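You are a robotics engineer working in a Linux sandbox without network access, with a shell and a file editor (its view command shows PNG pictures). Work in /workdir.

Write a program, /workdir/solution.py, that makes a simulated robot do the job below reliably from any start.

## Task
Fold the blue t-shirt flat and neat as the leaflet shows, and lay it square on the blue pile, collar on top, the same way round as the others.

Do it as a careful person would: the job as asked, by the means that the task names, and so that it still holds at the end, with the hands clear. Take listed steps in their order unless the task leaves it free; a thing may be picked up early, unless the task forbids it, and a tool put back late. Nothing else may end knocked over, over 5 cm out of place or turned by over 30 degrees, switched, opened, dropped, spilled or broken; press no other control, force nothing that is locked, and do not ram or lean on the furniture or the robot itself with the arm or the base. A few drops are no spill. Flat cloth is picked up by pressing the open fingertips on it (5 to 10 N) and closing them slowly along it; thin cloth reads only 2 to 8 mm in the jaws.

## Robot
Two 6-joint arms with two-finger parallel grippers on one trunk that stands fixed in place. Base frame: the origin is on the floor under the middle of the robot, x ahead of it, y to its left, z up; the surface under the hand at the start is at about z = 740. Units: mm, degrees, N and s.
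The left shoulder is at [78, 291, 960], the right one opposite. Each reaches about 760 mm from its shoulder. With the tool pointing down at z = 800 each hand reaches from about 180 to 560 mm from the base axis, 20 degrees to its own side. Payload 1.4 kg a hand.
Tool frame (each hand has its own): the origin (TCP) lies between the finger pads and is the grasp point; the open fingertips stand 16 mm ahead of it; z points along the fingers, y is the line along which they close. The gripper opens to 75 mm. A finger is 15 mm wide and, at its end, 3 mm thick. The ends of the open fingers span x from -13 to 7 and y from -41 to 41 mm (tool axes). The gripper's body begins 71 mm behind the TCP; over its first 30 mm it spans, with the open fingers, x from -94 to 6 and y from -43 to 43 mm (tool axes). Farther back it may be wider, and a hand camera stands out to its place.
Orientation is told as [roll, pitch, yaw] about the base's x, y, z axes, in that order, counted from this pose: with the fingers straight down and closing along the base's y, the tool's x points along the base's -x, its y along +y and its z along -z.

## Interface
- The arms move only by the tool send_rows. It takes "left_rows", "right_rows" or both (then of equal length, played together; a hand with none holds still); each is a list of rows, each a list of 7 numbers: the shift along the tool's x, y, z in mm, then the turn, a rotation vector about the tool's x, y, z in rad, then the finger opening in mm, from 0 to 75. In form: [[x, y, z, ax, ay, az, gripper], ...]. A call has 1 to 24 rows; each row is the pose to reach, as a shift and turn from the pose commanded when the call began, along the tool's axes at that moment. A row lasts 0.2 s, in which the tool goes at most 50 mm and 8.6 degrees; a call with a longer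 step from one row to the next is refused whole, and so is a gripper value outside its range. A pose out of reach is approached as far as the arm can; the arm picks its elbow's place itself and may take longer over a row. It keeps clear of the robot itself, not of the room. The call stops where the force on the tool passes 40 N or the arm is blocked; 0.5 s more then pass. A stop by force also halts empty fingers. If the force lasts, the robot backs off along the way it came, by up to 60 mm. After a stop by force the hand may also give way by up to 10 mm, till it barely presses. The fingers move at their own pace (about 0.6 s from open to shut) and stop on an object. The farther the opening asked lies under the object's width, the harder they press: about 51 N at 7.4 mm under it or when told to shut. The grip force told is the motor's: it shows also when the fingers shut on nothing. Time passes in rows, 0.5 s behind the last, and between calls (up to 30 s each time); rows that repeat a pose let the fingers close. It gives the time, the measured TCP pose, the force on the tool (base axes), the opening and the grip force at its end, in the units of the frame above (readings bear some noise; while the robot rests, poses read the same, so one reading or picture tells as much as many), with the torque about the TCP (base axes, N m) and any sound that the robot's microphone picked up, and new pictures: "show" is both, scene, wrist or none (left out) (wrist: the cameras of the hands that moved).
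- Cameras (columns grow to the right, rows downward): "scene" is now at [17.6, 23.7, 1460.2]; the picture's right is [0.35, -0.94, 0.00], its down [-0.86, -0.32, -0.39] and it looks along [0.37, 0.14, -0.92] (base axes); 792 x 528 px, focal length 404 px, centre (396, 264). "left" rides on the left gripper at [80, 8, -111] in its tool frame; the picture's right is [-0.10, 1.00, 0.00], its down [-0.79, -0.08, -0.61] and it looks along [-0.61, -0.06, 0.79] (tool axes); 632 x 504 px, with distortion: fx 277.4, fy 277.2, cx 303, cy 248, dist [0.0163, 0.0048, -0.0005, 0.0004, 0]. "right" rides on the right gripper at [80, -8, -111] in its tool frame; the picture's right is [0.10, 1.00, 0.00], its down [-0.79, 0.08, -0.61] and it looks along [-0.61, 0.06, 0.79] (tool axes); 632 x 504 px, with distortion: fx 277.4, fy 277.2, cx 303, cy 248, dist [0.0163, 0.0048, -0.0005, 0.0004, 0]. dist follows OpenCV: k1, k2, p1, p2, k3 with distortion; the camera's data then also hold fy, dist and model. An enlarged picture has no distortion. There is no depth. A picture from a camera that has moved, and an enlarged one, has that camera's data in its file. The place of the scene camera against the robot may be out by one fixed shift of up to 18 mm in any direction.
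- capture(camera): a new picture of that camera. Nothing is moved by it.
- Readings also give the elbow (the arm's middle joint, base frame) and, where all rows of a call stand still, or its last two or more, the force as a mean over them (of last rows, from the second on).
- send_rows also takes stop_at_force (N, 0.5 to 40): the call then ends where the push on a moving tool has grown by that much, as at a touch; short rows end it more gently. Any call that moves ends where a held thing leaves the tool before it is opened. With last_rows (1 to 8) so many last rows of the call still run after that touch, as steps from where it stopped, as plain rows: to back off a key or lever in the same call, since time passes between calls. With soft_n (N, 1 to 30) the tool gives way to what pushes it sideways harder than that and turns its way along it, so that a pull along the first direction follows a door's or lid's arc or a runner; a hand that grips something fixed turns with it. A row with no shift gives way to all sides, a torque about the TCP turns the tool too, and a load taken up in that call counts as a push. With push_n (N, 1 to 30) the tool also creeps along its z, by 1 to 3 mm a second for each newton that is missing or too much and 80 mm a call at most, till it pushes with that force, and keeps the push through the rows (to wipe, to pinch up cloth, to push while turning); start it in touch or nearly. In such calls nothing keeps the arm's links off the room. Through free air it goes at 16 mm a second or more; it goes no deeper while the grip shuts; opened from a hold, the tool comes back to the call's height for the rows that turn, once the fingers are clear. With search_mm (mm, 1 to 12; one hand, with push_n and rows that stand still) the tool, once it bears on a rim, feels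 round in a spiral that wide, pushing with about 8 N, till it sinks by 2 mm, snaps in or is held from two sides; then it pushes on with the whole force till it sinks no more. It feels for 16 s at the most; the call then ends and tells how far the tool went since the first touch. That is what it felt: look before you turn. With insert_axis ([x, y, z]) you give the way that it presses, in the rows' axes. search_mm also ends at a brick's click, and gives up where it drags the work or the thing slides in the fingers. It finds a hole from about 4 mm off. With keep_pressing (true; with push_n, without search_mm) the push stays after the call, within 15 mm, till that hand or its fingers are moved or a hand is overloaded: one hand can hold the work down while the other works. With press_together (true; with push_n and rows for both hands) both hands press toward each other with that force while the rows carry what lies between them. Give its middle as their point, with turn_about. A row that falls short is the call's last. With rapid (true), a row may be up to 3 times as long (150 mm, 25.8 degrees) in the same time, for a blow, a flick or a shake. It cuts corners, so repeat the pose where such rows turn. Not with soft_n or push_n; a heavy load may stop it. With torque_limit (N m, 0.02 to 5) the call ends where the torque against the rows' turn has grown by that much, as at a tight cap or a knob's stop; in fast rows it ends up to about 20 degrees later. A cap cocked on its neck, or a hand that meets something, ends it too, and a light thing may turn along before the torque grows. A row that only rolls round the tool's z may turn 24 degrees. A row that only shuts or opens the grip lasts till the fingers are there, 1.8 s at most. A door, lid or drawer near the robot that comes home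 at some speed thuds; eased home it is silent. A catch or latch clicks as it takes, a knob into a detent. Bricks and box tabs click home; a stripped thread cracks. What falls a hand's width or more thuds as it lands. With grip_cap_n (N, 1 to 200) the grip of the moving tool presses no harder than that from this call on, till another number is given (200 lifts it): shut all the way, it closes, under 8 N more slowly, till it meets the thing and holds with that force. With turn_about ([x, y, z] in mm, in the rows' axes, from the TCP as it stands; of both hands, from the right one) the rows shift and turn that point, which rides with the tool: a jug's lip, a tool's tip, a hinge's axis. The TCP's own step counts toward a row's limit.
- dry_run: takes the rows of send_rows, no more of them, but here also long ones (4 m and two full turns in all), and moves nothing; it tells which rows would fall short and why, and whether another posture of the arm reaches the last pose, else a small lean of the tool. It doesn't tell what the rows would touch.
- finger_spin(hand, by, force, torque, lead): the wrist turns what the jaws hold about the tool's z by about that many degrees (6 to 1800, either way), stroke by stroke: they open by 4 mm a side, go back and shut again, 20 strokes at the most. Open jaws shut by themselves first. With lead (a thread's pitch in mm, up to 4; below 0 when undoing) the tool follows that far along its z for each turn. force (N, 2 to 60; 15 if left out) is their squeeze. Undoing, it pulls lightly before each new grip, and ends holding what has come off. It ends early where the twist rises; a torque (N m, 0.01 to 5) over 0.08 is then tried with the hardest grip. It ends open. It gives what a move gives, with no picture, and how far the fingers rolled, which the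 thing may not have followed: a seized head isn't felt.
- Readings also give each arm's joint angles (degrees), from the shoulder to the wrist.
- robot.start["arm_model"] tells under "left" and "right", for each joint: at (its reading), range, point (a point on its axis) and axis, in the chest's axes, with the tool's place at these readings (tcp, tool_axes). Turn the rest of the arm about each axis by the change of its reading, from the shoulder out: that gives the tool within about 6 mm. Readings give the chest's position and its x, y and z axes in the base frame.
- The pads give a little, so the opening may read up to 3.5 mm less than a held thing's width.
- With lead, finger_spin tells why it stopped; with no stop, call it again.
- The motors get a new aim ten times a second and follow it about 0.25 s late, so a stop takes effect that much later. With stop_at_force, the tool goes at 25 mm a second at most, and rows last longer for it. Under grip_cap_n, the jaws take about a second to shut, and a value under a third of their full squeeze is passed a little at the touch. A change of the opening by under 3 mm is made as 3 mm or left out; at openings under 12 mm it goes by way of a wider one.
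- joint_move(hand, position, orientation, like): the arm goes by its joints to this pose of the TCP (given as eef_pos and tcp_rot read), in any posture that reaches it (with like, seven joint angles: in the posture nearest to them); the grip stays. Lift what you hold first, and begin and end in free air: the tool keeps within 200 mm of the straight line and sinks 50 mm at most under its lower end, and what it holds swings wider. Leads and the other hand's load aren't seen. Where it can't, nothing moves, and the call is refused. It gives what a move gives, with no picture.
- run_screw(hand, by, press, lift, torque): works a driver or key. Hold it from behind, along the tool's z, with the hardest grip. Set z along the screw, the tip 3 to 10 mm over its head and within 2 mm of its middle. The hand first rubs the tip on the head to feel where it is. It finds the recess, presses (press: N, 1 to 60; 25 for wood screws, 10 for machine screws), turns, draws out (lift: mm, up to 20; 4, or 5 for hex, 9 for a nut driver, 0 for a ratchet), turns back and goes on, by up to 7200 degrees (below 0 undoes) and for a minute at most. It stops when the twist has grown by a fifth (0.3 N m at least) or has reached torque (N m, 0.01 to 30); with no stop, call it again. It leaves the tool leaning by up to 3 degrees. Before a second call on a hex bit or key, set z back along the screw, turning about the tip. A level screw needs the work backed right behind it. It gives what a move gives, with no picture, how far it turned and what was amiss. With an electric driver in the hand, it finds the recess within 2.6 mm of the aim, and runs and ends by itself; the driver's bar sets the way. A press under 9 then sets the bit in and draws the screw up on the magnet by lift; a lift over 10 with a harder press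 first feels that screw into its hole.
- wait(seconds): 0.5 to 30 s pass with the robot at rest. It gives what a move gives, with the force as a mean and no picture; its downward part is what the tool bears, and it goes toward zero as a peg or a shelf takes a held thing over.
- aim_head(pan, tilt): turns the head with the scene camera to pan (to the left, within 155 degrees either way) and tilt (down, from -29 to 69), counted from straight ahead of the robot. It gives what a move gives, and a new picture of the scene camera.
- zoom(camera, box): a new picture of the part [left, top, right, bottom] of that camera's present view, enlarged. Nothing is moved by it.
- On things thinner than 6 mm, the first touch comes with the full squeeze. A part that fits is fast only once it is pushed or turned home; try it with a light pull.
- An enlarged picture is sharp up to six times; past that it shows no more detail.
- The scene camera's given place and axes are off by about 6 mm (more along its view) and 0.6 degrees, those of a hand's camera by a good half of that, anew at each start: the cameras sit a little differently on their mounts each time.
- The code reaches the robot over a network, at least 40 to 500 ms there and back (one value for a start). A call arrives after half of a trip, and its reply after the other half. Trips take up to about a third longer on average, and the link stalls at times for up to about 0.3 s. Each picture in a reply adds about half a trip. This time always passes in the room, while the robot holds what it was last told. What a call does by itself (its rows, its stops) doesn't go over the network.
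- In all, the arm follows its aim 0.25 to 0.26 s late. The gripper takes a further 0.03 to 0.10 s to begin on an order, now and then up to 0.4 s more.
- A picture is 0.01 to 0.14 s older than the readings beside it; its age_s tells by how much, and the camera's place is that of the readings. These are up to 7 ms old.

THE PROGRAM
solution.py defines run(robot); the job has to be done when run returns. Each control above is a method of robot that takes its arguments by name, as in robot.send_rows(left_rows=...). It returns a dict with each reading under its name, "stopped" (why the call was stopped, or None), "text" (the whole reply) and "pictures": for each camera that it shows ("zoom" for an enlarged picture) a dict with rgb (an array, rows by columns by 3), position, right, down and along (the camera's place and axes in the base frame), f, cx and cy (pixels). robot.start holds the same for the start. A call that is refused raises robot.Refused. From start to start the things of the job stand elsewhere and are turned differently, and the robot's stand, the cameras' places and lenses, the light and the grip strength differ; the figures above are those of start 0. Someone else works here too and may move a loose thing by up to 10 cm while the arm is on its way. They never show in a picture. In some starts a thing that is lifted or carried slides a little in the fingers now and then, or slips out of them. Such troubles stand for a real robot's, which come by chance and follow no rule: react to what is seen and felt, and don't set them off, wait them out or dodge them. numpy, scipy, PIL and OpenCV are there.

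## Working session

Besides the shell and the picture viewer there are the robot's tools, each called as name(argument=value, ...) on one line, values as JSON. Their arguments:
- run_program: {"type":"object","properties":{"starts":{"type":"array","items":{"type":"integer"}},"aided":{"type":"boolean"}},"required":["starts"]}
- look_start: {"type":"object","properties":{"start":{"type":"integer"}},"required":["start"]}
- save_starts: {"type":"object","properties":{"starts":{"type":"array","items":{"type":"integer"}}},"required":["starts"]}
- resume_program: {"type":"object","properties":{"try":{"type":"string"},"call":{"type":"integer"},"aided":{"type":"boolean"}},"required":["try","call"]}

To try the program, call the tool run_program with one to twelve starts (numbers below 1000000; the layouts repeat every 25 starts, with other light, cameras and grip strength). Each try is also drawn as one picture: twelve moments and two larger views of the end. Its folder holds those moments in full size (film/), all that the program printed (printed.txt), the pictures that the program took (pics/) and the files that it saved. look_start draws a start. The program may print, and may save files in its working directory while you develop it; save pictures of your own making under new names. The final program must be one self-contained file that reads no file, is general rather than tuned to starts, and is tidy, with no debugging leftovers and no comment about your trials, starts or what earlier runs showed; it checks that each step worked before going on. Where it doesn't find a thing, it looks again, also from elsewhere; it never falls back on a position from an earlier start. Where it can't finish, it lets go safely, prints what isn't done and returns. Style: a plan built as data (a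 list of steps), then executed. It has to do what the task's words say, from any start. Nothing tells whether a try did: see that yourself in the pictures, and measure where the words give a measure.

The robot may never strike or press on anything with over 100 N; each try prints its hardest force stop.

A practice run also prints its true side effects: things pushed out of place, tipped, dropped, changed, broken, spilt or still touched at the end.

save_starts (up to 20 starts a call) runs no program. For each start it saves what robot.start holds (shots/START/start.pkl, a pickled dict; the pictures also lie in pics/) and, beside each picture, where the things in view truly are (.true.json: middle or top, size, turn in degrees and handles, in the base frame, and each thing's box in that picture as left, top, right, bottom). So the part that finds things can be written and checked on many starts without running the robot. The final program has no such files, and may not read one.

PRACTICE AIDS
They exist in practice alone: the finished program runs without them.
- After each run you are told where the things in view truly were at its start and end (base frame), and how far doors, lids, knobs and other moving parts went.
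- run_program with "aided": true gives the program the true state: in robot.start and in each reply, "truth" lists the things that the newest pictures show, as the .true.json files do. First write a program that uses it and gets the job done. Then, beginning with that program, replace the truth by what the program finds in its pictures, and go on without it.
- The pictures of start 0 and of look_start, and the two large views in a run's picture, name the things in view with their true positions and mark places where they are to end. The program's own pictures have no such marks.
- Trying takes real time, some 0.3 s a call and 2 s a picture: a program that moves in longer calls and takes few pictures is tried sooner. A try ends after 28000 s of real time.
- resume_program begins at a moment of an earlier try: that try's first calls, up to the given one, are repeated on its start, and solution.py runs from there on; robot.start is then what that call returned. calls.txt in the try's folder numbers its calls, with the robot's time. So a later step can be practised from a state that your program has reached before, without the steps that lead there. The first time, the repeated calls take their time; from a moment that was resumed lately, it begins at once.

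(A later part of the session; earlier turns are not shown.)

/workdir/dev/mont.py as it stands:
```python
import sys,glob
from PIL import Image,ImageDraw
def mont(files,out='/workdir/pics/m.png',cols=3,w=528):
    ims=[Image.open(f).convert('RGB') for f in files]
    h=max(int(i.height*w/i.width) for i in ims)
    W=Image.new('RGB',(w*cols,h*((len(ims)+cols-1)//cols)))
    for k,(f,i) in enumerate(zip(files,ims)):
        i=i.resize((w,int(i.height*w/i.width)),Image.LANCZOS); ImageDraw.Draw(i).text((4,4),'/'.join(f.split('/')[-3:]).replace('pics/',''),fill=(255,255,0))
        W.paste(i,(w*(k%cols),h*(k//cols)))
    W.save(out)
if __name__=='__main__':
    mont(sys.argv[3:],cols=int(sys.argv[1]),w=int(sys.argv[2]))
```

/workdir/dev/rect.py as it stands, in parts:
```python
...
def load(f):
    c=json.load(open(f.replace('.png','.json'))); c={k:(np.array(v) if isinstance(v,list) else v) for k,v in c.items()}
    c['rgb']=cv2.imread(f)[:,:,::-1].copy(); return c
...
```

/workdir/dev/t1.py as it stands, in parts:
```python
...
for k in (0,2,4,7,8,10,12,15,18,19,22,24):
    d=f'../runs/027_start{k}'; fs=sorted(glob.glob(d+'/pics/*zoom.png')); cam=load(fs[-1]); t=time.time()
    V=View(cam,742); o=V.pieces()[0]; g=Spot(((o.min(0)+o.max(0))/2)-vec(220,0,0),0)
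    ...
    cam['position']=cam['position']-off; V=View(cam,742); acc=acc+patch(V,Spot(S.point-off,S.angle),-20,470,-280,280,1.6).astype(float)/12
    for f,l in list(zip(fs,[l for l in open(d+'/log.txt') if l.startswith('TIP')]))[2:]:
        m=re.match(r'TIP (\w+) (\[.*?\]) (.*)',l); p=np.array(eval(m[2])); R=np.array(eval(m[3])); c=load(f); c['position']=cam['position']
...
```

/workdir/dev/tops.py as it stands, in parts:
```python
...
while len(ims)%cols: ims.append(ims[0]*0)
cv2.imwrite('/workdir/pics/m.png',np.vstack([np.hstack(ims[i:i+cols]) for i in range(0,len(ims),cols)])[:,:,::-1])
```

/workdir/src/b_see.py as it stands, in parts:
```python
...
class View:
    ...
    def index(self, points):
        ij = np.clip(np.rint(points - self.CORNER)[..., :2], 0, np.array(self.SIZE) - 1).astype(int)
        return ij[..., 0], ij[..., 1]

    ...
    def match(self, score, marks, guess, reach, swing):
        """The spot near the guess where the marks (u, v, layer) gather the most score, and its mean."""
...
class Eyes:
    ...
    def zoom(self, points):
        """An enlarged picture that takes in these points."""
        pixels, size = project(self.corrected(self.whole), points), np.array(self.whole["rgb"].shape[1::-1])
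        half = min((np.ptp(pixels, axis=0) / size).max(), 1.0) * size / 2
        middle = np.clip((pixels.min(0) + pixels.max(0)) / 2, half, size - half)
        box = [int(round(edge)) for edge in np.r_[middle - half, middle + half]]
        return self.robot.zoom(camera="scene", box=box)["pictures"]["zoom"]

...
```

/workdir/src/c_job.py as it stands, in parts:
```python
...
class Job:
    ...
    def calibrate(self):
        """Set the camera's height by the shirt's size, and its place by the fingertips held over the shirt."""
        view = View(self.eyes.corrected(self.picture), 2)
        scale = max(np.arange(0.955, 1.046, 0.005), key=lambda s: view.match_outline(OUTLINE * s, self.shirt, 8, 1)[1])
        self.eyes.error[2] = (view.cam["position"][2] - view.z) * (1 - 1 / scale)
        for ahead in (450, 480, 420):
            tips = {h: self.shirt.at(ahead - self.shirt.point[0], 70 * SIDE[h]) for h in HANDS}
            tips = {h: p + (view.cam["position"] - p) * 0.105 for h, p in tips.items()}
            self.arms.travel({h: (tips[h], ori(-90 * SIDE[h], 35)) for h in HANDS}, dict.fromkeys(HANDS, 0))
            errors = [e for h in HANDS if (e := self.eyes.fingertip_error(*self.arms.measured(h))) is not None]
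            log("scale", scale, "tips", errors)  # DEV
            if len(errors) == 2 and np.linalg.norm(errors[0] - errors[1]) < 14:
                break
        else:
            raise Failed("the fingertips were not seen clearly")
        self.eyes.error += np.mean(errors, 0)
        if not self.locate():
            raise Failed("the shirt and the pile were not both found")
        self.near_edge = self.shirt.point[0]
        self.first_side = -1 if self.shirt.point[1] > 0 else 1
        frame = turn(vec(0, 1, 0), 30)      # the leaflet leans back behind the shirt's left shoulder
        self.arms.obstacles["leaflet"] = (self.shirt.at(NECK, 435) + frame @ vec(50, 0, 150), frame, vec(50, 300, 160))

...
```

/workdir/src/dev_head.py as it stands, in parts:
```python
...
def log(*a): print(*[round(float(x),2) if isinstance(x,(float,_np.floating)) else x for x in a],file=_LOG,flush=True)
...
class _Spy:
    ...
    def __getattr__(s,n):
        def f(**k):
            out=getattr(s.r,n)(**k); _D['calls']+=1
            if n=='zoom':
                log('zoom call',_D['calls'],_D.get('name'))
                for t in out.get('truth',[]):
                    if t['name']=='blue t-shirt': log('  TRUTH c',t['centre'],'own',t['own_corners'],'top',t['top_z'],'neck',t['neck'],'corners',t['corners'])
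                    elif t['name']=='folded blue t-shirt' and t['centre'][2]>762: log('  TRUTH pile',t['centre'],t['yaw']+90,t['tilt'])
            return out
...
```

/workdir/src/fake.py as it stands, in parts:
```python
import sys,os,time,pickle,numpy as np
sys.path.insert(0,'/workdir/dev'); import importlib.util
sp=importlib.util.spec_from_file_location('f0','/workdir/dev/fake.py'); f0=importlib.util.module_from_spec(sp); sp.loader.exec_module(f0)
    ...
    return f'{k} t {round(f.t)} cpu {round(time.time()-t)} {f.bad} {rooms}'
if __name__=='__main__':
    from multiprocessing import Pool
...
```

```bash
cd /workdir/src; cat > sheet.py <<'E'
"""sheet.py RUN steps(comma; step index[:nth zoom]) x0 x1 y0 y1 scale cols z [starts]  -- top views of the zooms taken in those steps"""
import sys,glob,re,cv2,numpy as np
sys.path.insert(0,'/workdir/dev'); from rect import load,top
def zooms(d):
    out={}; step=None; fs=sorted(glob.glob(d+'/pics/*zoom.png')); i=0; err=np.zeros(3)
    for l in open(d+'/log.txt'):
        if l.startswith('STEP'):
            step=int(l.split()[1])
            if 'error [' in l: err=np.array(l.split('error [')[1].split(']')[0].split(),float)
        if l.startswith('zoom call'):
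            if i<len(fs): out.setdefault(step,[]).append(fs[i])
            i+=1
    return out,err
def dirs(runs,starts=None):
    ds=[d for r in runs.split(',') for d in sorted(glob.glob(f'/workdir/runs/{r}_*'),key=lambda d:int(d.split('start')[1]))]
    return [d for d in ds if not starts or d.split('start')[1] in starts.split(',')]
if __name__=='__main__':
    x0,x1,y0,y1=map(int,sys.argv[3:7]); s=float(sys.argv[7]); cols=int(sys.argv[8]); z=float(sys.argv[9]); ims=[]
    for d in dirs(sys.argv[1],sys.argv[10] if len(sys.argv)>10 else None):
        Z,err=zooms(d)
        for st in sys.argv[2].split(','):
            k,n=(list(map(int,st.split(':')))+[0])[:2]
            try: c=load(Z[k][n])
            except (KeyError,IndexError): continue
            c['position']=c['position']-err; im=top(c,z,x0,x1,y0,y1,s); im=(255*(im/255.)**.8).astype(np.uint8)
            cv2.putText(im,d.split('/')[-1].replace('_start','/')+':'+st,(30,30),0,.5,(255,255,0),2); ims.append(im)
    while len(ims)%cols: ims.append(ims[0]*0)
    cv2.imwrite('/workdir/pics/m.png',np.vstack([np.hstack(ims[i:i+cols]) for i in range(0,len(ims),cols)])[:,:,::-1])
E
for k in 0 2 4 7 8 10 11 12 15 19 22 24; do echo "== $k"; grep -h "^scale\|^half\|^strip\|MISSED\|^neck\|^>\|^packet\|^print\|^to mid\|^end" ../runs/028_start$k/log.txt | cut -c1-190; done; python3 sheet.py 028 3,5 160 780 -280 260 .58 5 745
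```

```text
== 0
scale 0.98 tips [array([15.9, -2.6,  0. ]), array([14.3, -5.2,  0. ])]
half Spot((252.5,21.5),5.3) 0.85 [78.5 78.5 79.5 80.5 79.5 79.5 80.5 83.5 85.5 86.5]
strip Spot((253.4,6.2),5.4) length 424.0 [150. 152. 156. 158. 163. 165. 166. 168. 170. 168. 170. 171. 173. 173. 172.]
neck 313.5
packet Spot((331.4,17.3),3.3) length 209.0 [173. 171. 170. 170. 173. 173. 173. 173. 173. 174. 171.]
packet Spot((534.9,25.7),178.5) length 222.0 [166. 168. 165. 164. 165. 168. 171. 174. 176. 178. 179.]
print Spot((458.5,40.1),171.7) 0.81 (76.73567101735281, -12.469244676949476)
to middle (39.72654300412884, 17.341376953235034, 6.864000000000004) length 236.5
end [  5.3 -20.7] -7.54 0.83
== 2
scale 0.97 tips [array([24.3, 23.8,  0. ]), array([21.8, 15.6,  0. ])]
MISSED ['right']
half Spot((166.2,22.6),-2.0) 0.55 [63.5 62.5 65.5 62.5 69.5 75.5 81.5 85.5 87.5 89.5]
strip Spot((154.4,14.2),-2.7) length 410.0 [148. 144. 145. 147. 142. 146. 151. 155. 157. 157. 158. 168. 178. 189. 183.]
strip Spot((229.6,16.8),-4.1) length 432.0 [153. 148. 148. 149. 151. 150. 150. 153. 154. 155. 157. 162. 171. 180. 192.]
neck 328.5
packet Spot((331.7,-6.5),2.4) length 222.0 [162. 162. 164. 161. 163. 169. 174. 178. 182. 190. 194.]
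packet Spot((486.5,41.7),184.3) length 225.0 [150. 155. 159. 167. 172. 173. 170. 172. 175. 180. 188.]
print Spot((380.8,45.1),185.0) 0.87 (105.1210266681118, -11.351191795726628)
to middle (10.761372956126317, 11.225750815536319, -0.671999999999997) length 231.5
end [18.1 11.1] 4.51 0.83
== 4
scale 1.01 tips [array([ 4.4, 36.1,  0. ]), array([ 5.6, 18.5,  0. ])]
scale 1.01 tips [array([ 2.8, 36. ,  0. ]), array([ 4.8, 19.9,  0. ])]
scale 1.01 tips [array([14. , 32.2,  0. ]), array([ 5.3, 18.6,  0. ])]
== 7
scale 1.01 tips [array([1.1, 9.8, 0. ]), array([-0.2,  7.3,  0. ])]
> left hand out of reach, approached as far as the arm can: row 16 (row 16: the arm would meet the robot's body; short by 5.0 mm and 2.0 degrees)
> left hand out of reach, approached as far as the arm can: row 3 (row 3: the arm would meet the robot's body; short by 7.0 mm and 1.0 degrees)
half Spot((168.0,30.0),-0.1) 0.52 [ 83.5  76.5  75.5  81.5  84.5  88.5  92.5  99.5 104.5  92.5]
strip Spot((152.5,27.4),-4.2) length 403.0 [142. 139. 140. 144. 148. 150. 153. 156. 157. 157. 158. 162. 163. 174. 183.]
strip Spot((235.3,1.2),-0.9) length 425.0 [144. 141. 140. 141. 148. 151. 152. 154. 156. 156. 158. 160. 164. 167. 176.]
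MISSED ['right']
MISSED ['right']
MISSED ['right']
== 8
scale 1.0 tips [array([20.2,  0.5,  0. ]), array([10.4, 10.6,  0. ])]
scale 1.0 tips [array([18.8, -0.5,  0. ]), array([10.5, 10.3,  0. ])]
half Spot((291.7,9.5),2.2) 0.81 [ 86.5  92.5  95.5  98.5 100.5 102.5 102.5 106.5 108.5 105.5]
MISSED ['right']
strip Spot((287.6,26.1),-1.1) length 426.0 [199. 199. 199. 197. 200. 200. 200. 200. 200. 200. 201. 200. 201. 202. 194.]
neck 316.5
packet Spot((323.0,22.9),-4.1) length 221.0 [203. 201. 201. 201. 201. 202. 204. 204. 204. 200. 199.]
packet Spot((543.1,21.6),172.9) length 234.0 [193. 197. 196. 196. 197. 203. 203. 206. 209. 202. 205.]
print Spot((436.2,46.9),161.8) 0.86 (109.16645918188838, -12.07995009293872)
to middle (13.435071981043297, 14.970114240042975, 11.183999999999997) length 250.5
MISSED ['left']
MISSED ['left']
MISSED ['left']
== 10
scale 1.02 tips [array([12.9, -0.2,  0. ]), array([9.4, 3.5, 0. ])]
half Spot((199.5,-44.1),6.7) 0.75 [68.5 67.5 65.5 65.5 63.5 60.5 60.5 57.5 68.5 77.5]
strip Spot((200.6,-49.0),8.1) length 418.0 [156. 156. 154. 151. 148. 151. 153. 152. 152. 152. 152. 153. 160. 169. 176.]
strip Spot((230.5,-48.5),8.7) length 426.0 [161. 159. 158. 155. 155. 157. 156. 156. 152. 151. 151. 151. 159. 168. 175.]
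neck 239.5
== 11
scale 1.0 tips [array([25.5,  0.7,  0. ]), array([25.1, 10.4,  0. ])]
half Spot((191.4,-10.7),0.1) 0.6 [ 77.5  80.5  85.5  88.5  89.5  90.5  89.5  89.5  96.5 101.5]
strip Spot((177.9,-4.4),-1.2) length 426.0 [160. 163. 164. 166. 167. 167. 167. 168. 167. 165. 166. 161. 167. 167. 167.]
strip Spot((231.7,-9.5),-0.2) length 429.0 [163. 163. 165. 167. 168. 168. 168. 168. 167. 166. 165. 164. 164. 166. 167.]
neck 308.5
packet Spot((318.0,-10.4),-1.2) length 217.0 [172. 171. 170. 169. 167. 165. 165. 167. 168. 170. 171.]
packet Spot((476.5,0.5),181.8) length 224.0 [174. 174. 175. 177. 180. 183. 187. 190. 191. 189. 184.]
print Spot((380.1,5.6),176.4) 0.88 (96.19318329700714, -8.056436533588807)
to middle (18.2181735393491, 9.806456310073077, 5.376000000000033) length 230.5
end [  8.1 -12.7] -0.14 0.74
== 12
scale 1.01 tips [array([8.4, 1.4, 0. ]), array([5.9, 0.4, 0. ])]
half Spot((289.2,6.6),2.0) 0.8 [ 68.5  77.5  82.5  88.5  93.5  97.5 101.5 107.5 113.5  97.5]
strip Spot((285.8,7.3),-0.3) length 422.0 [159. 166. 171. 174. 179. 183. 187. 191. 193. 187. 195. 203. 210. 216. 221.]
neck 319.5
packet Spot((334.0,5.4),0.0) length 212.0 [195. 190. 193. 196. 201. 204. 206. 210. 212. 215. 218.]
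packet Spot((528.5,31.4),180.2) length 215.0 [190. 192. 192. 188. 192. 197. 201. 207. 211. 217. 222.]
print Spot((441.3,38.0),178.0) 0.85 (87.15760427393897, -6.746675423929915)
to middle (26.32245922676087, 7.7331287318134905, 2.136000000000024) length 227.5
end [  4.9 -13.4] -3.72 0.73
== 15
scale 0.99 tips [array([16.4, -0.9,  0. ]), array([12.7, -7.9,  0. ])]
MISSED ['right']
half Spot((216.6,-32.2),-3.3) 0.85 [84.5 85.5 75.5 80.5 82.5 83.5 84.5 87.5 92.5 96.5]
strip Spot((222.5,-7.9),-7.2) length 415.0 [152. 156. 156. 157. 165. 173. 177. 180. 182. 183. 186. 187. 192. 197. 200.]
strip Spot((222.9,-11.0),-6.7) length 421.0 [158. 161. 159. 163. 170. 177. 180. 181. 181. 184. 186. 188. 193. 196. 200.]
neck 323.5
packet Spot((336.0,-25.9),-4.2) length 213.0 [185. 186. 187. 189. 189. 189. 191. 193. 194. 195. 198.]
packet Spot((529.2,-74.8),174.6) length 227.0 [174. 179. 178. 182. 186. 191. 194. 197. 200. 205. 207.]
print Spot((449.5,-68.3),175.8) 0.87 (80.05584843599154, 0.9994948884023763)
to middle (43.16294525501528, -1.9219459615280103, -1.224000000000018) length 246.5
MISSED ['left']
MISSED ['left']
MISSED ['left']
== 19
scale 0.99 tips [array([ 19.9, -30.2,   0. ]), array([-11.2,  -2.9,   0. ])]
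scale 0.99 tips [array([  1. , -10.9,   0. ]), array([-11.7,  -2.4,   0. ])]
scale 0.99 tips [array([ 24.6, -36.5,   0. ]), array([-10.7,  -4.4,   0. ])]
== 22
scale 1.0 tips [array([12.4,  9.4,  0. ]), array([10.2, 15.8,  0. ])]
half Spot((234.4,19.3),0.3) 0.84 [ 87.5  91.5  93.5  94.5  94.5  95.5  96.5 100.5 102.5 106.5]
strip Spot((227.9,17.6),-0.7) length 425.0 [172. 176. 178. 179. 179. 180. 180. 179. 180. 177. 178. 178. 178. 177. 185.]
neck 313.5
packet Spot((322.0,17.0),-2.3) length 218.0 [182. 181. 182. 181. 183. 185. 184. 183. 184. 182. 182.]
packet Spot((521.5,29.6),177.4) length 221.0 [174. 177. 181. 185. 187. 195. 200. 203. 209. 214. 217.]
print Spot((425.2,40.0),175.1) 0.88 (96.71510171567341, -5.927227522619162)
to middle (18.28999505067344, 6.644588893345265, 2.2319999999999993) length 230.5
end [ 8.8 -7.3] -8.14 0.71
== 24
scale 1.02 tips [array([14.2,  2.9,  0. ]), array([13.6, -2.7,  0. ])]
half Spot((220.3,28.1),-0.8) 0.84 [68.5 67.5 63.5 60.5 56.5 53.5 48.5 56.5 72.5 58.5]
strip Spot((220.6,13.4),-0.7) length 418.0 [139. 136. 135. 133. 131. 129. 127. 124. 119. 120. 125. 147. 165. 186. 158.]
neck 318.5
packet Spot((336.0,13.1),-0.5) length 208.0 [126. 130. 132. 133. 137. 148. 157. 167. 180. 188. 170.]
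MISSED ['left']
MISSED ['left']
MISSED ['left']
```

View /workdir/pics/m.png

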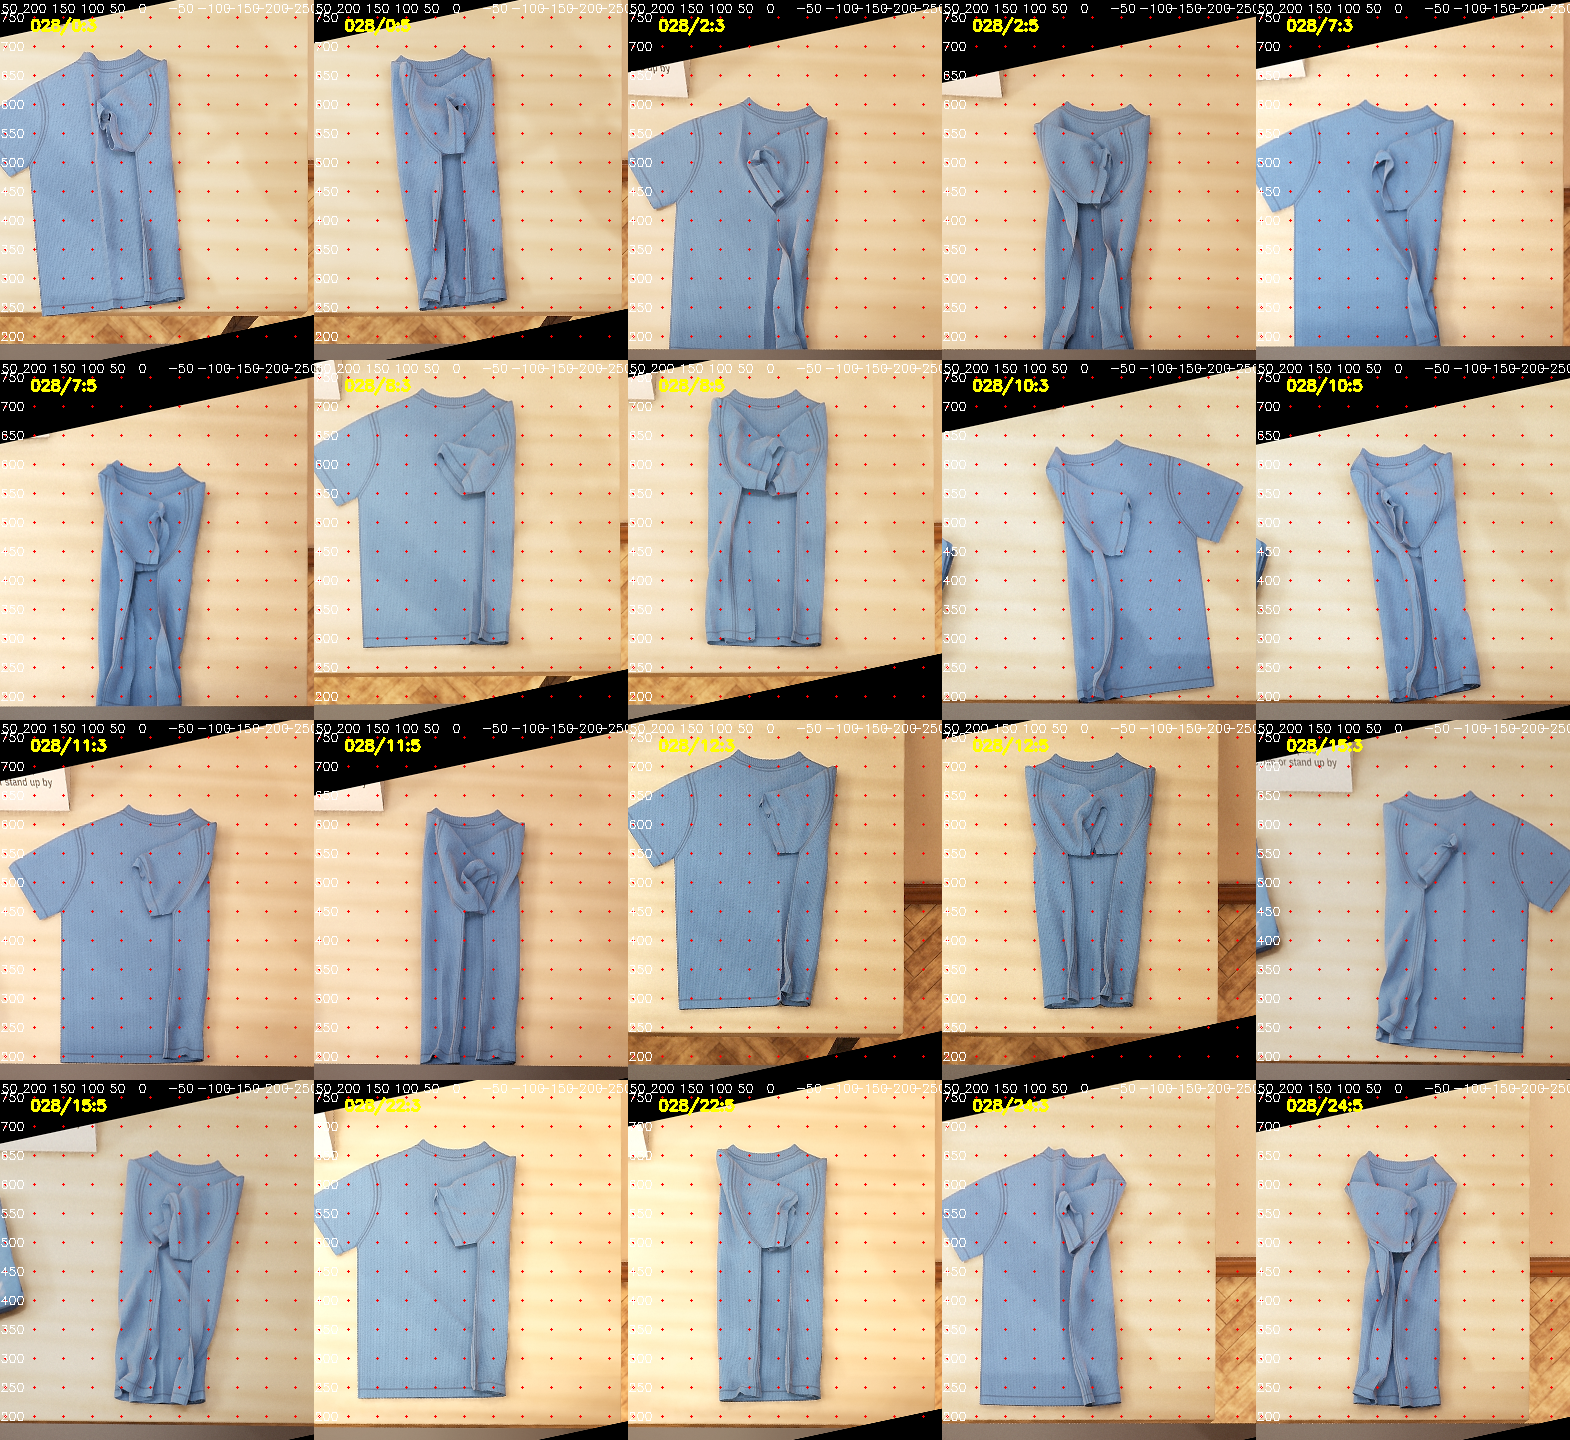

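```bash
cd /workdir/src; python3 sheet.py 028 8,10 280 600 -190 160 .9 5 752; cp ../pics/m.png ../pics/m1.png; python3 - <<'E'
from sheet import *
from mont import mont
fs=[]
for d in dirs('028'):
    Z,e=zooms(d)
    if 12 in Z: fs.append(Z[12][0])
fs+=[zooms('/workdir/runs/028_start4')[0][1][0],zooms('/workdir/runs/028_start19')[0][1][0],zooms('/workdir/runs/028_start10')[0][7][0]]
mont(fs,cols=4,w=400)
E
```

```text
(no output)
```

View /workdir/pics/m1.png

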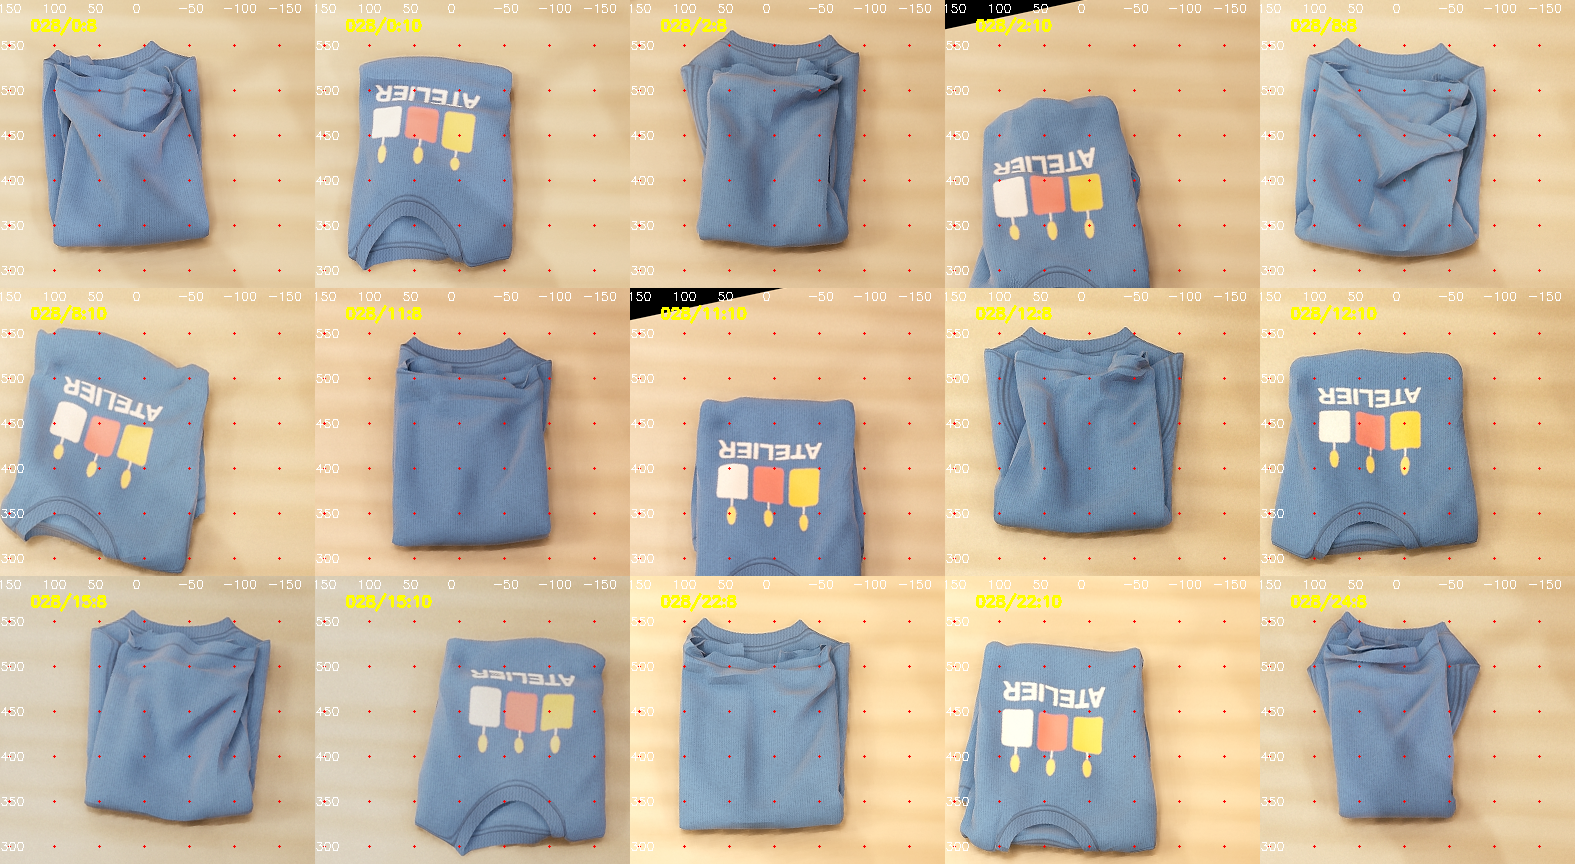

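View /workdir/pics/m.png

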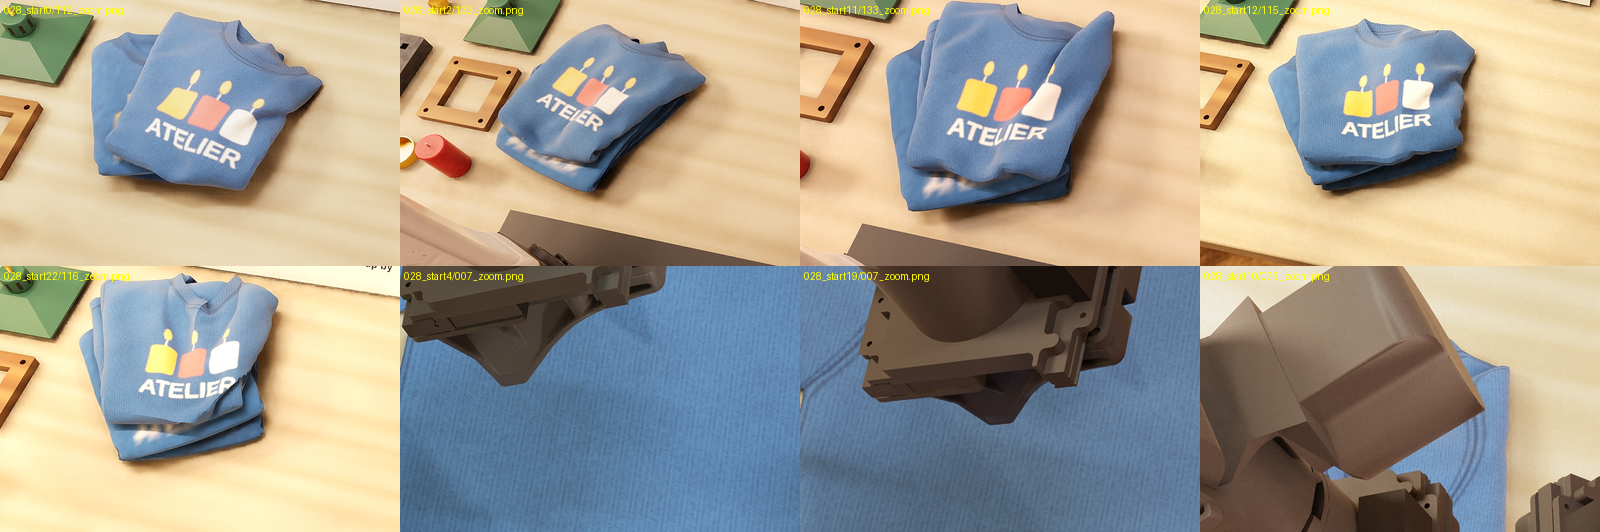

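```bash
cd /workdir/src; cat > pin.py <<'E'
import sys,re
from sheet import *
# pin.py RUN steps : one line per pinch
for d in dirs(sys.argv[1],sys.argv[3] if len(sys.argv)>3 else None):
    step=None; prev={}
    for l in open(d+'/log.txt'):
        if l.startswith('STEP'): step=l.split()[1]
        m=re.match(r'  t=(\S+) (\w) aim \[(.*?)\] err \[(.*?)\] ori \[(.*?)\] F \[(.*?)\] gap (\S+)',l)
        if m:
            h=m[2]; r=dict(aim=np.array(m[3].split(),float),err=np.array(m[4].split(),float),ori=m[5].replace('.','').split(),F=np.array(m[6].split(','),float),gap=float(m[7]))
            p=prev.get(h)
            if p and p['gap']>20 and r['gap']<9 and r['aim'][2]<775 and step in sys.argv[2].split(','):
                print(d.split('start')[1].rjust(3),step,h,'xy',p['aim'][:2].round(),'z',p['aim'][2].round(),'meas',(p['aim'][2]+p['err'][2]).round(1),'F',p['F'][2],'ori',*p['ori'],'-> F',r['F'][2],'err',r['err'].round(),'gap',r['gap'])
            prev[h]=r
E
python3 pin.py 028 2,4; echo; python3 pin.py 028 7,9,11
```

```text
  0 2 r xy [ 608. -180.] z 739.0 meas 744.0 F 5.9 ori 6 20 0 -> F 4.0 err [ 3. -3.  5.] gap 3.0
  0 2 l xy [ 302. -117.] z 742.0 meas 746.5 F 5.6 ori 6 -0 -0 -> F 5.9 err [-0. -7.  5.] gap 2.9
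  0 4 l xy [562. 294.] z 739.0 meas 743.1 F 6.5 ori 5 10 0 -> F 5.2 err [-0.  4.  3.] gap 2.1
  0 4 r xy [275. 175.] z 745.0 meas 748.0 F 5.7 ori -180 10 -0 -> F 3.7 err [2. 7. 3.] gap 3.2
  2 2 r xy [ 516. -223.] z 736.0 meas 741.2 F 4.9 ori 1 -0 -0 -> F 7.0 err [-2. -3.  5.] gap 0.0
  2 2 l xy [ 230. -137.] z 742.0 meas 746.0 F 5.7 ori 6 -11 -0 -> F 4.1 err [-3. -7.  4.] gap 4.4
  2 2 r xy [ 516. -217.] z 732.0 meas 740.0 F 12.1 ori 1 -0 0 -> F 11.0 err [-1. -4.  8.] gap 2.0
  2 4 l xy [508. 254.] z 734.0 meas 739.5 F 5.4 ori -2 -0 -0 -> F 9.5 err [-2.  3.  6.] gap 2.6
  2 4 r xy [232. 171.] z 744.0 meas 748.3 F 6.2 ori -12 -11 0 -> F 5.7 err [-1.  8.  5.] gap 4.4
  7 2 r xy [ 501. -189.] z 739.0 meas 742.0 F 4.7 ori -1 -0 0 -> F 4.1 err [-2. -2.  3.] gap 2.5
  7 2 l xy [231. -92.] z 746.0 meas 749.1 F 6.7 ori -171 25 0 -> F 6.1 err [ 1. -8.  2.] gap 4.0
  7 4 l xy [502. 272.] z 739.0 meas 741.4 F 4.0 ori 0 -5 -0 -> F 2.9 err [-3.  3.  2.] gap 3.2
  7 4 r xy [233. 180.] z 745.0 meas 749.0 F 4.4 ori -15 -11 0 -> F 4.1 err [  1. -13.   4.] gap 5.0
  8 2 r xy [ 630. -192.] z 733.0 meas 739.3 F 5.0 ori 1 26 0 -> F 2.7 err [ 6. -2.  5.] gap 1.6
  8 2 l xy [ 331. -102.] z 738.0 meas 742.8 F 7.3 ori 0 -0 -0 -> F 7.6 err [ 0. -8.  6.] gap 4.8
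  8 4 l xy [615. 265.] z 740.0 meas 744.0 F 4.6 ori 2 20 0 -> F 3.6 err [3. 2. 3.] gap 1.2
  8 4 r xy [321. 162.] z 739.0 meas 744.5 F 5.4 ori -178 -16 0 -> F 3.4 err [4. 7. 5.] gap 0.0
  8 4 r xy [321. 156.] z 738.0 meas 744.4 F 7.7 ori -178 -17 0 -> F 5.3 err [5. 7. 6.] gap 1.8
 10 2 l xy [518. 107.] z 739.0 meas 742.6 F 5.1 ori 3 5 -0 -> F 4.1 err [-2.  3.  4.] gap 2.8
 10 2 r xy [227.  -2.] z 742.0 meas 746.3 F 8.5 ori 3 -11 0 -> F 7.6 err [-4.  6.  4.] gap 3.1
 10 4 r xy [ 559. -246.] z 738.0 meas 742.6 F 8.9 ori 7 10 0 -> F 6.1 err [ 0. -3.  5.] gap 2.4
 10 4 l xy [ 258. -188.] z 745.0 meas 749.1 F 4.6 ori 27 -10 -0 -> F 5.2 err [ 2. -8.  4.] gap 3.1
 11 2 r xy [ 526. -244.] z 738.0 meas 741.3 F 4.1 ori -0 -0 0 -> F 3.9 err [-2. -4.  4.] gap 2.6
 11 2 l xy [ 230. -150.] z 746.0 meas 750.9 F 5.1 ori 5 -15 -0 -> F 4.2 err [-1. -6.  4.] gap 4.9
 11 4 l xy [524. 233.] z 736.0 meas 741.7 F 7.4 ori 0 -0 0 -> F 7.1 err [-2.  6.  6.] gap 1.9
 11 4 r xy [230. 140.] z 744.0 meas 747.3 F 5.3 ori -5 -10 -0 -> F 4.7 err [-1.  6.  3.] gap 2.7
 12 2 r xy [ 628. -142.] z 742.0 meas 747.6 F 5.6 ori 0 30 0 -> F 2.2 err [ 5. -1.  7.] gap 2.4
 12 2 l xy [330. -50.] z 740.0 meas 744.2 F 5.3 ori -0 0 0 -> F 6.9 err [ 0. -8.  4.] gap 4.4
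 12 4 l xy [614. 261.] z 738.0 meas 743.4 F 7.1 ori 2 20 0 -> F 4.1 err [3. 4. 6.] gap 1.6
 12 4 r xy [319. 159.] z 740.0 meas 746.2 F 4.7 ori -178 -16 -0 -> F 4.7 err [5. 7. 6.] gap 3.2
 15 2 l xy [564. 179.] z 739.0 meas 743.6 F 5.0 ori -2 10 -0 -> F 7.8 err [-1.  3.  4.] gap 2.4
 15 2 r xy [263.  98.] z 739.0 meas 745.3 F 6.6 ori -2 -10 0 -> F 6.6 err [-3.  6.  5.] gap 0.0
 15 2 r xy [263.  92.] z 739.0 meas 744.7 F 8.7 ori -2 -11 0 -> F 6.4 err [-3.  8.  6.] gap 3.2
 15 4 r xy [ 535. -294.] z 739.0 meas 741.6 F 5.6 ori -3 5 0 -> F 2.3 err [-2. -4.  3.] gap 1.6
 15 4 l xy [ 250. -184.] z 745.0 meas 748.5 F 6.0 ori -163 20 0 -> F 4.4 err [ 2. -8.  3.] gap 3.5
 22 2 r xy [ 572. -194.] z 739.0 meas 742.8 F 9.0 ori -0 15 0 -> F 6.1 err [ 1. -4.  4.] gap 2.2
 22 2 l xy [ 274. -101.] z 740.0 meas 744.8 F 6.9 ori -0 -5 -0 -> F 4.8 err [-1. -9.  4.] gap 3.2
 22 4 l xy [566. 264.] z 736.0 meas 740.7 F 8.8 ori 0 10 0 -> F 7.8 err [-0.  5.  5.] gap 2.4
 22 4 r xy [275. 169.] z 739.0 meas 745.4 F 6.4 ori -20 -5 0 -> F 7.2 err [ 1. 10.  6.] gap 3.4
 24 2 r xy [ 547. -130.] z 738.0 meas 741.7 F 7.7 ori -2 10 0 -> F 7.1 err [-1. -4.  4.] gap 3.1
 24 2 l xy [252. -29.] z 740.0 meas 744.1 F 6.3 ori -2 -10 -0 -> F 4.2 err [-3. -6.  4.] gap 3.1
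 24 4 l xy [557. 266.] z 740.0 meas 743.9 F 6.7 ori -1 15 0 -> F 5.2 err [1. 3. 4.] gap 2.0
 24 4 r xy [264. 177.] z 745.0 meas 749.1 F 7.7 ori 159 20 -0 -> F 5.4 err [3. 9. 4.] gap 3.1

  0 7 l xy [262.  65.] z 745.0 meas 747.9 F 6.0 ori -85 30 0 -> F 6.3 err [-1. -5.  3.] gap 3.2
  0 7 r xy [273. -50.] z 745.0 meas 747.0 F 10.6 ori 95 30 -0 -> F 5.6 err [-2.  3.  2.] gap 2.3
  0 9 l xy [342.  78.] z 748.0 meas 749.6 F 8.0 ori -91 30 9 -> F 5.2 err [ 1. -4.  3.] gap 8.9
  0 9 r xy [349. -42.] z 744.0 meas 748.6 F 7.6 ori 98 30 -10 -> F 11.5 err [2. 9. 7.] gap 7.2
  0 11 l xy [523.  26.] z 742.0 meas 747.7 F 7.9 ori -92 7 13 -> F 3.5 err [10. -3.  4.] gap 2.3
  2 7 l xy [248.  74.] z 748.0 meas 748.7 F 6.5 ori -94 30 0 -> F 2.0 err [-3. -1.  1.] gap 2.9
  2 7 r xy [240. -42.] z 746.0 meas 749.8 F 11.2 ori 86 30 -0 -> F 3.7 err [-2.  4.  3.] gap 3.1
  2 9 l xy [343.  54.] z 746.0 meas 752.1 F 9.7 ori -93 31 10 -> F 12.2 err [ 1. -8.  7.] gap 6.6
  2 9 r xy [348. -66.] z 748.0 meas 750.1 F 8.1 ori 97 30 -9 -> F 9.1 err [-30.  -6.  -2.] gap 1.5
  2 11 l xy [474.  41.] z 740.0 meas 746.8 F 10.5 ori -85 1 2 -> F 8.3 err [8. 0. 6.] gap 3.7
  7 7 l xy [250.  59.] z 745.0 meas 748.4 F 10.2 ori -91 30 0 -> F 8.3 err [-3. -4.  3.] gap 4.7
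  7 7 r xy [248. -57.] z 742.0 meas 743.9 F 13.0 ori 89 30 0 -> F 8.0 err [ -3. -20.   2.] gap 0.0
  7 7 r xy [254. -57.] z 742.0 meas 743.8 F 13.0 ori 89 30 0 -> F 13.1 err [ -4. -20.   1.] gap 0.0
  7 7 r xy [260. -57.] z 742.0 meas 743.5 F 16.1 ori 89 30 0 -> F 6.0 err [ -2. -20.   2.] gap 0.0
  8 7 l xy [303.  84.] z 746.0 meas 747.7 F 8.9 ori -91 30 0 -> F 2.0 err [-1. -2.  2.] gap 3.6
  8 7 r xy [300. -32.] z 738.0 meas 740.6 F 8.2 ori 89 31 -1 -> F 6.3 err [-3.  6.  3.] gap 2.6
  8 9 l xy [341.  82.] z 745.0 meas 748.0 F 10.6 ori -98 30 9 -> F 6.4 err [ 1. -3.  4.] gap 7.6
  8 9 r xy [333. -38.] z 734.0 meas 739.5 F 7.4 ori 91 31 -11 -> F 10.3 err [ 5. 12.  6.] gap 5.0
  8 11 l xy [531.  23.] z 740.0 meas 745.0 F 7.5 ori -98 6 16 -> F 0.6 err [3. 1. 1.] gap 0.0
  8 11 l xy [525.  24.] z 738.0 meas 743.8 F 9.4 ori -98 6 16 -> F 1.7 err [ 9. -1.  3.] gap 0.0
  8 11 l xy [519.  24.] z 738.0 meas 744.7 F 11.0 ori -98 6 16 -> F 3.0 err [ 7. -2.  3.] gap 0.0
 10 7 l xy [236.  11.] z 745.0 meas 747.8 F 6.2 ori -81 30 0 -> F 6.0 err [-1. -7.  3.] gap 4.2
 10 7 r xy [ 253. -104.] z 748.0 meas 749.7 F 11.0 ori 99 30 -0 -> F 9.2 err [-6.  1.  1.] gap 3.5
 11 7 l xy [246.  48.] z 742.0 meas 743.2 F 5.5 ori -90 30 -0 -> F 2.4 err [-1. -4.  2.] gap 3.9
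 11 7 r xy [246. -68.] z 742.0 meas 744.0 F 6.3 ori 90 30 -1 -> F 6.5 err [-1.  6.  3.] gap 4.1
 11 9 l xy [333.  49.] z 742.0 meas 743.6 F 7.1 ori -96 30 9 -> F 5.2 err [ 2. -8.  4.] gap 7.1
 11 9 r xy [331. -71.] z 742.0 meas 744.8 F 11.8 ori 93 30 -9 -> F 7.3 err [2. 7. 5.] gap 7.7
 11 11 l xy [464.   0.] z 740.0 meas 746.2 F 7.0 ori -88 4 5 -> F 4.8 err [10. -2.  4.] gap 3.7
 12 7 l xy [300.  65.] z 744.0 meas 746.2 F 8.1 ori -90 30 0 -> F 6.8 err [-3. -4.  3.] gap 5.2
 12 7 r xy [299. -51.] z 746.0 meas 749.6 F 9.0 ori 90 30 -0 -> F 7.3 err [-4.  3.  3.] gap 2.8
 12 9 l xy [348.  65.] z 745.0 meas 748.1 F 8.9 ori -95 30 10 -> F 8.2 err [ 2. -6.  5.] gap 8.4
 12 9 r xy [348. -55.] z 746.0 meas 750.7 F 7.1 ori 95 30 -10 -> F 8.8 err [1. 7. 6.] gap 8.8
 12 11 l xy [516.  31.] z 740.0 meas 746.3 F 7.7 ori -90 6 11 -> F 3.6 err [10. -1.  5.] gap 4.0
 15 7 l xy [244.  45.] z 748.0 meas 748.0 F 5.2 ori -97 30 0 -> F 2.7 err [-2. -1.  1.] gap 3.8
 15 7 r xy [230. -70.] z 748.0 meas 752.8 F 25.1 ori 83 31 -0 -> F 15.9 err [-2.  6.  4.] gap 4.1
 15 9 l xy [354.  33.] z 748.0 meas 750.5 F 8.0 ori -99 30 10 -> F 7.0 err [ 0. -7.  6.] gap 6.5
 15 9 r xy [346. -87.] z 748.0 meas 752.9 F 20.1 ori 91 30 -10 -> F 15.7 err [4. 6. 7.] gap 6.8
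 15 11 l xy [517. -74.] z 745.0 meas 754.9 F 9.2 ori -98 15 24 -> F 1.7 err [ 7. -3.  5.] gap 0.0
 15 11 l xy [511. -73.] z 736.0 meas 753.1 F 14.9 ori -99 15 27 -> F 5.4 err [15. -8. 12.] gap 0.0
 15 11 l xy [505. -72.] z 738.0 meas 753.7 F 15.0 ori -99 15 27 -> F 5.0 err [16. -8. 11.] gap 0.0
 22 7 l xy [243.  75.] z 742.0 meas 744.0 F 6.6 ori -91 30 1 -> F 3.5 err [-2. -3.  3.] gap 4.3
 22 7 r xy [241. -41.] z 744.0 meas 746.4 F 7.0 ori 89 30 -0 -> F 8.9 err [-3.  7.  3.] gap 3.8
 22 9 l xy [338.  76.] z 742.0 meas 744.6 F 10.2 ori -97 30 9 -> F 6.1 err [-0. -6.  4.] gap 7.4
 22 9 r xy [334. -44.] z 745.0 meas 746.5 F 12.4 ori 92 30 -9 -> F 3.8 err [2. 9. 6.] gap 6.6
 22 11 l xy [510.  30.] z 746.0 meas 750.3 F 6.6 ori -93 5 10 -> F 2.3 err [ 7. -0.  2.] gap 1.8
 24 7 l xy [235.  71.] z 746.0 meas 748.1 F 7.0 ori -90 30 0 -> F 5.1 err [-2. -4.  2.] gap 3.5
 24 7 r xy [234. -45.] z 746.0 meas 748.1 F 3.9 ori 89 30 -0 -> F 1.7 err [-2.  0.  0.] gap 2.3
 24 9 l xy [351.  73.] z 745.0 meas 747.7 F 13.4 ori -95 30 9 -> F 15.6 err [-31.   2.  -1.] gap 0.0
 24 9 r xy [349. -47.] z 748.0 meas 749.1 F 5.2 ori 94 30 -10 -> F 1.5 err [-5.  1. -1.] gap 5.9
 24 9 l xy [357.  73.] z 746.0 meas 748.2 F 7.8 ori -95 30 9 -> F 8.6 err [-16.   2.  -2.] gap 0.0
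 24 9 l xy [363.  73.] z 746.0 meas 748.1 F 10.1 ori -95 30 9 -> F 13.9 err [-31.   3.  -2.] gap 0.0
```

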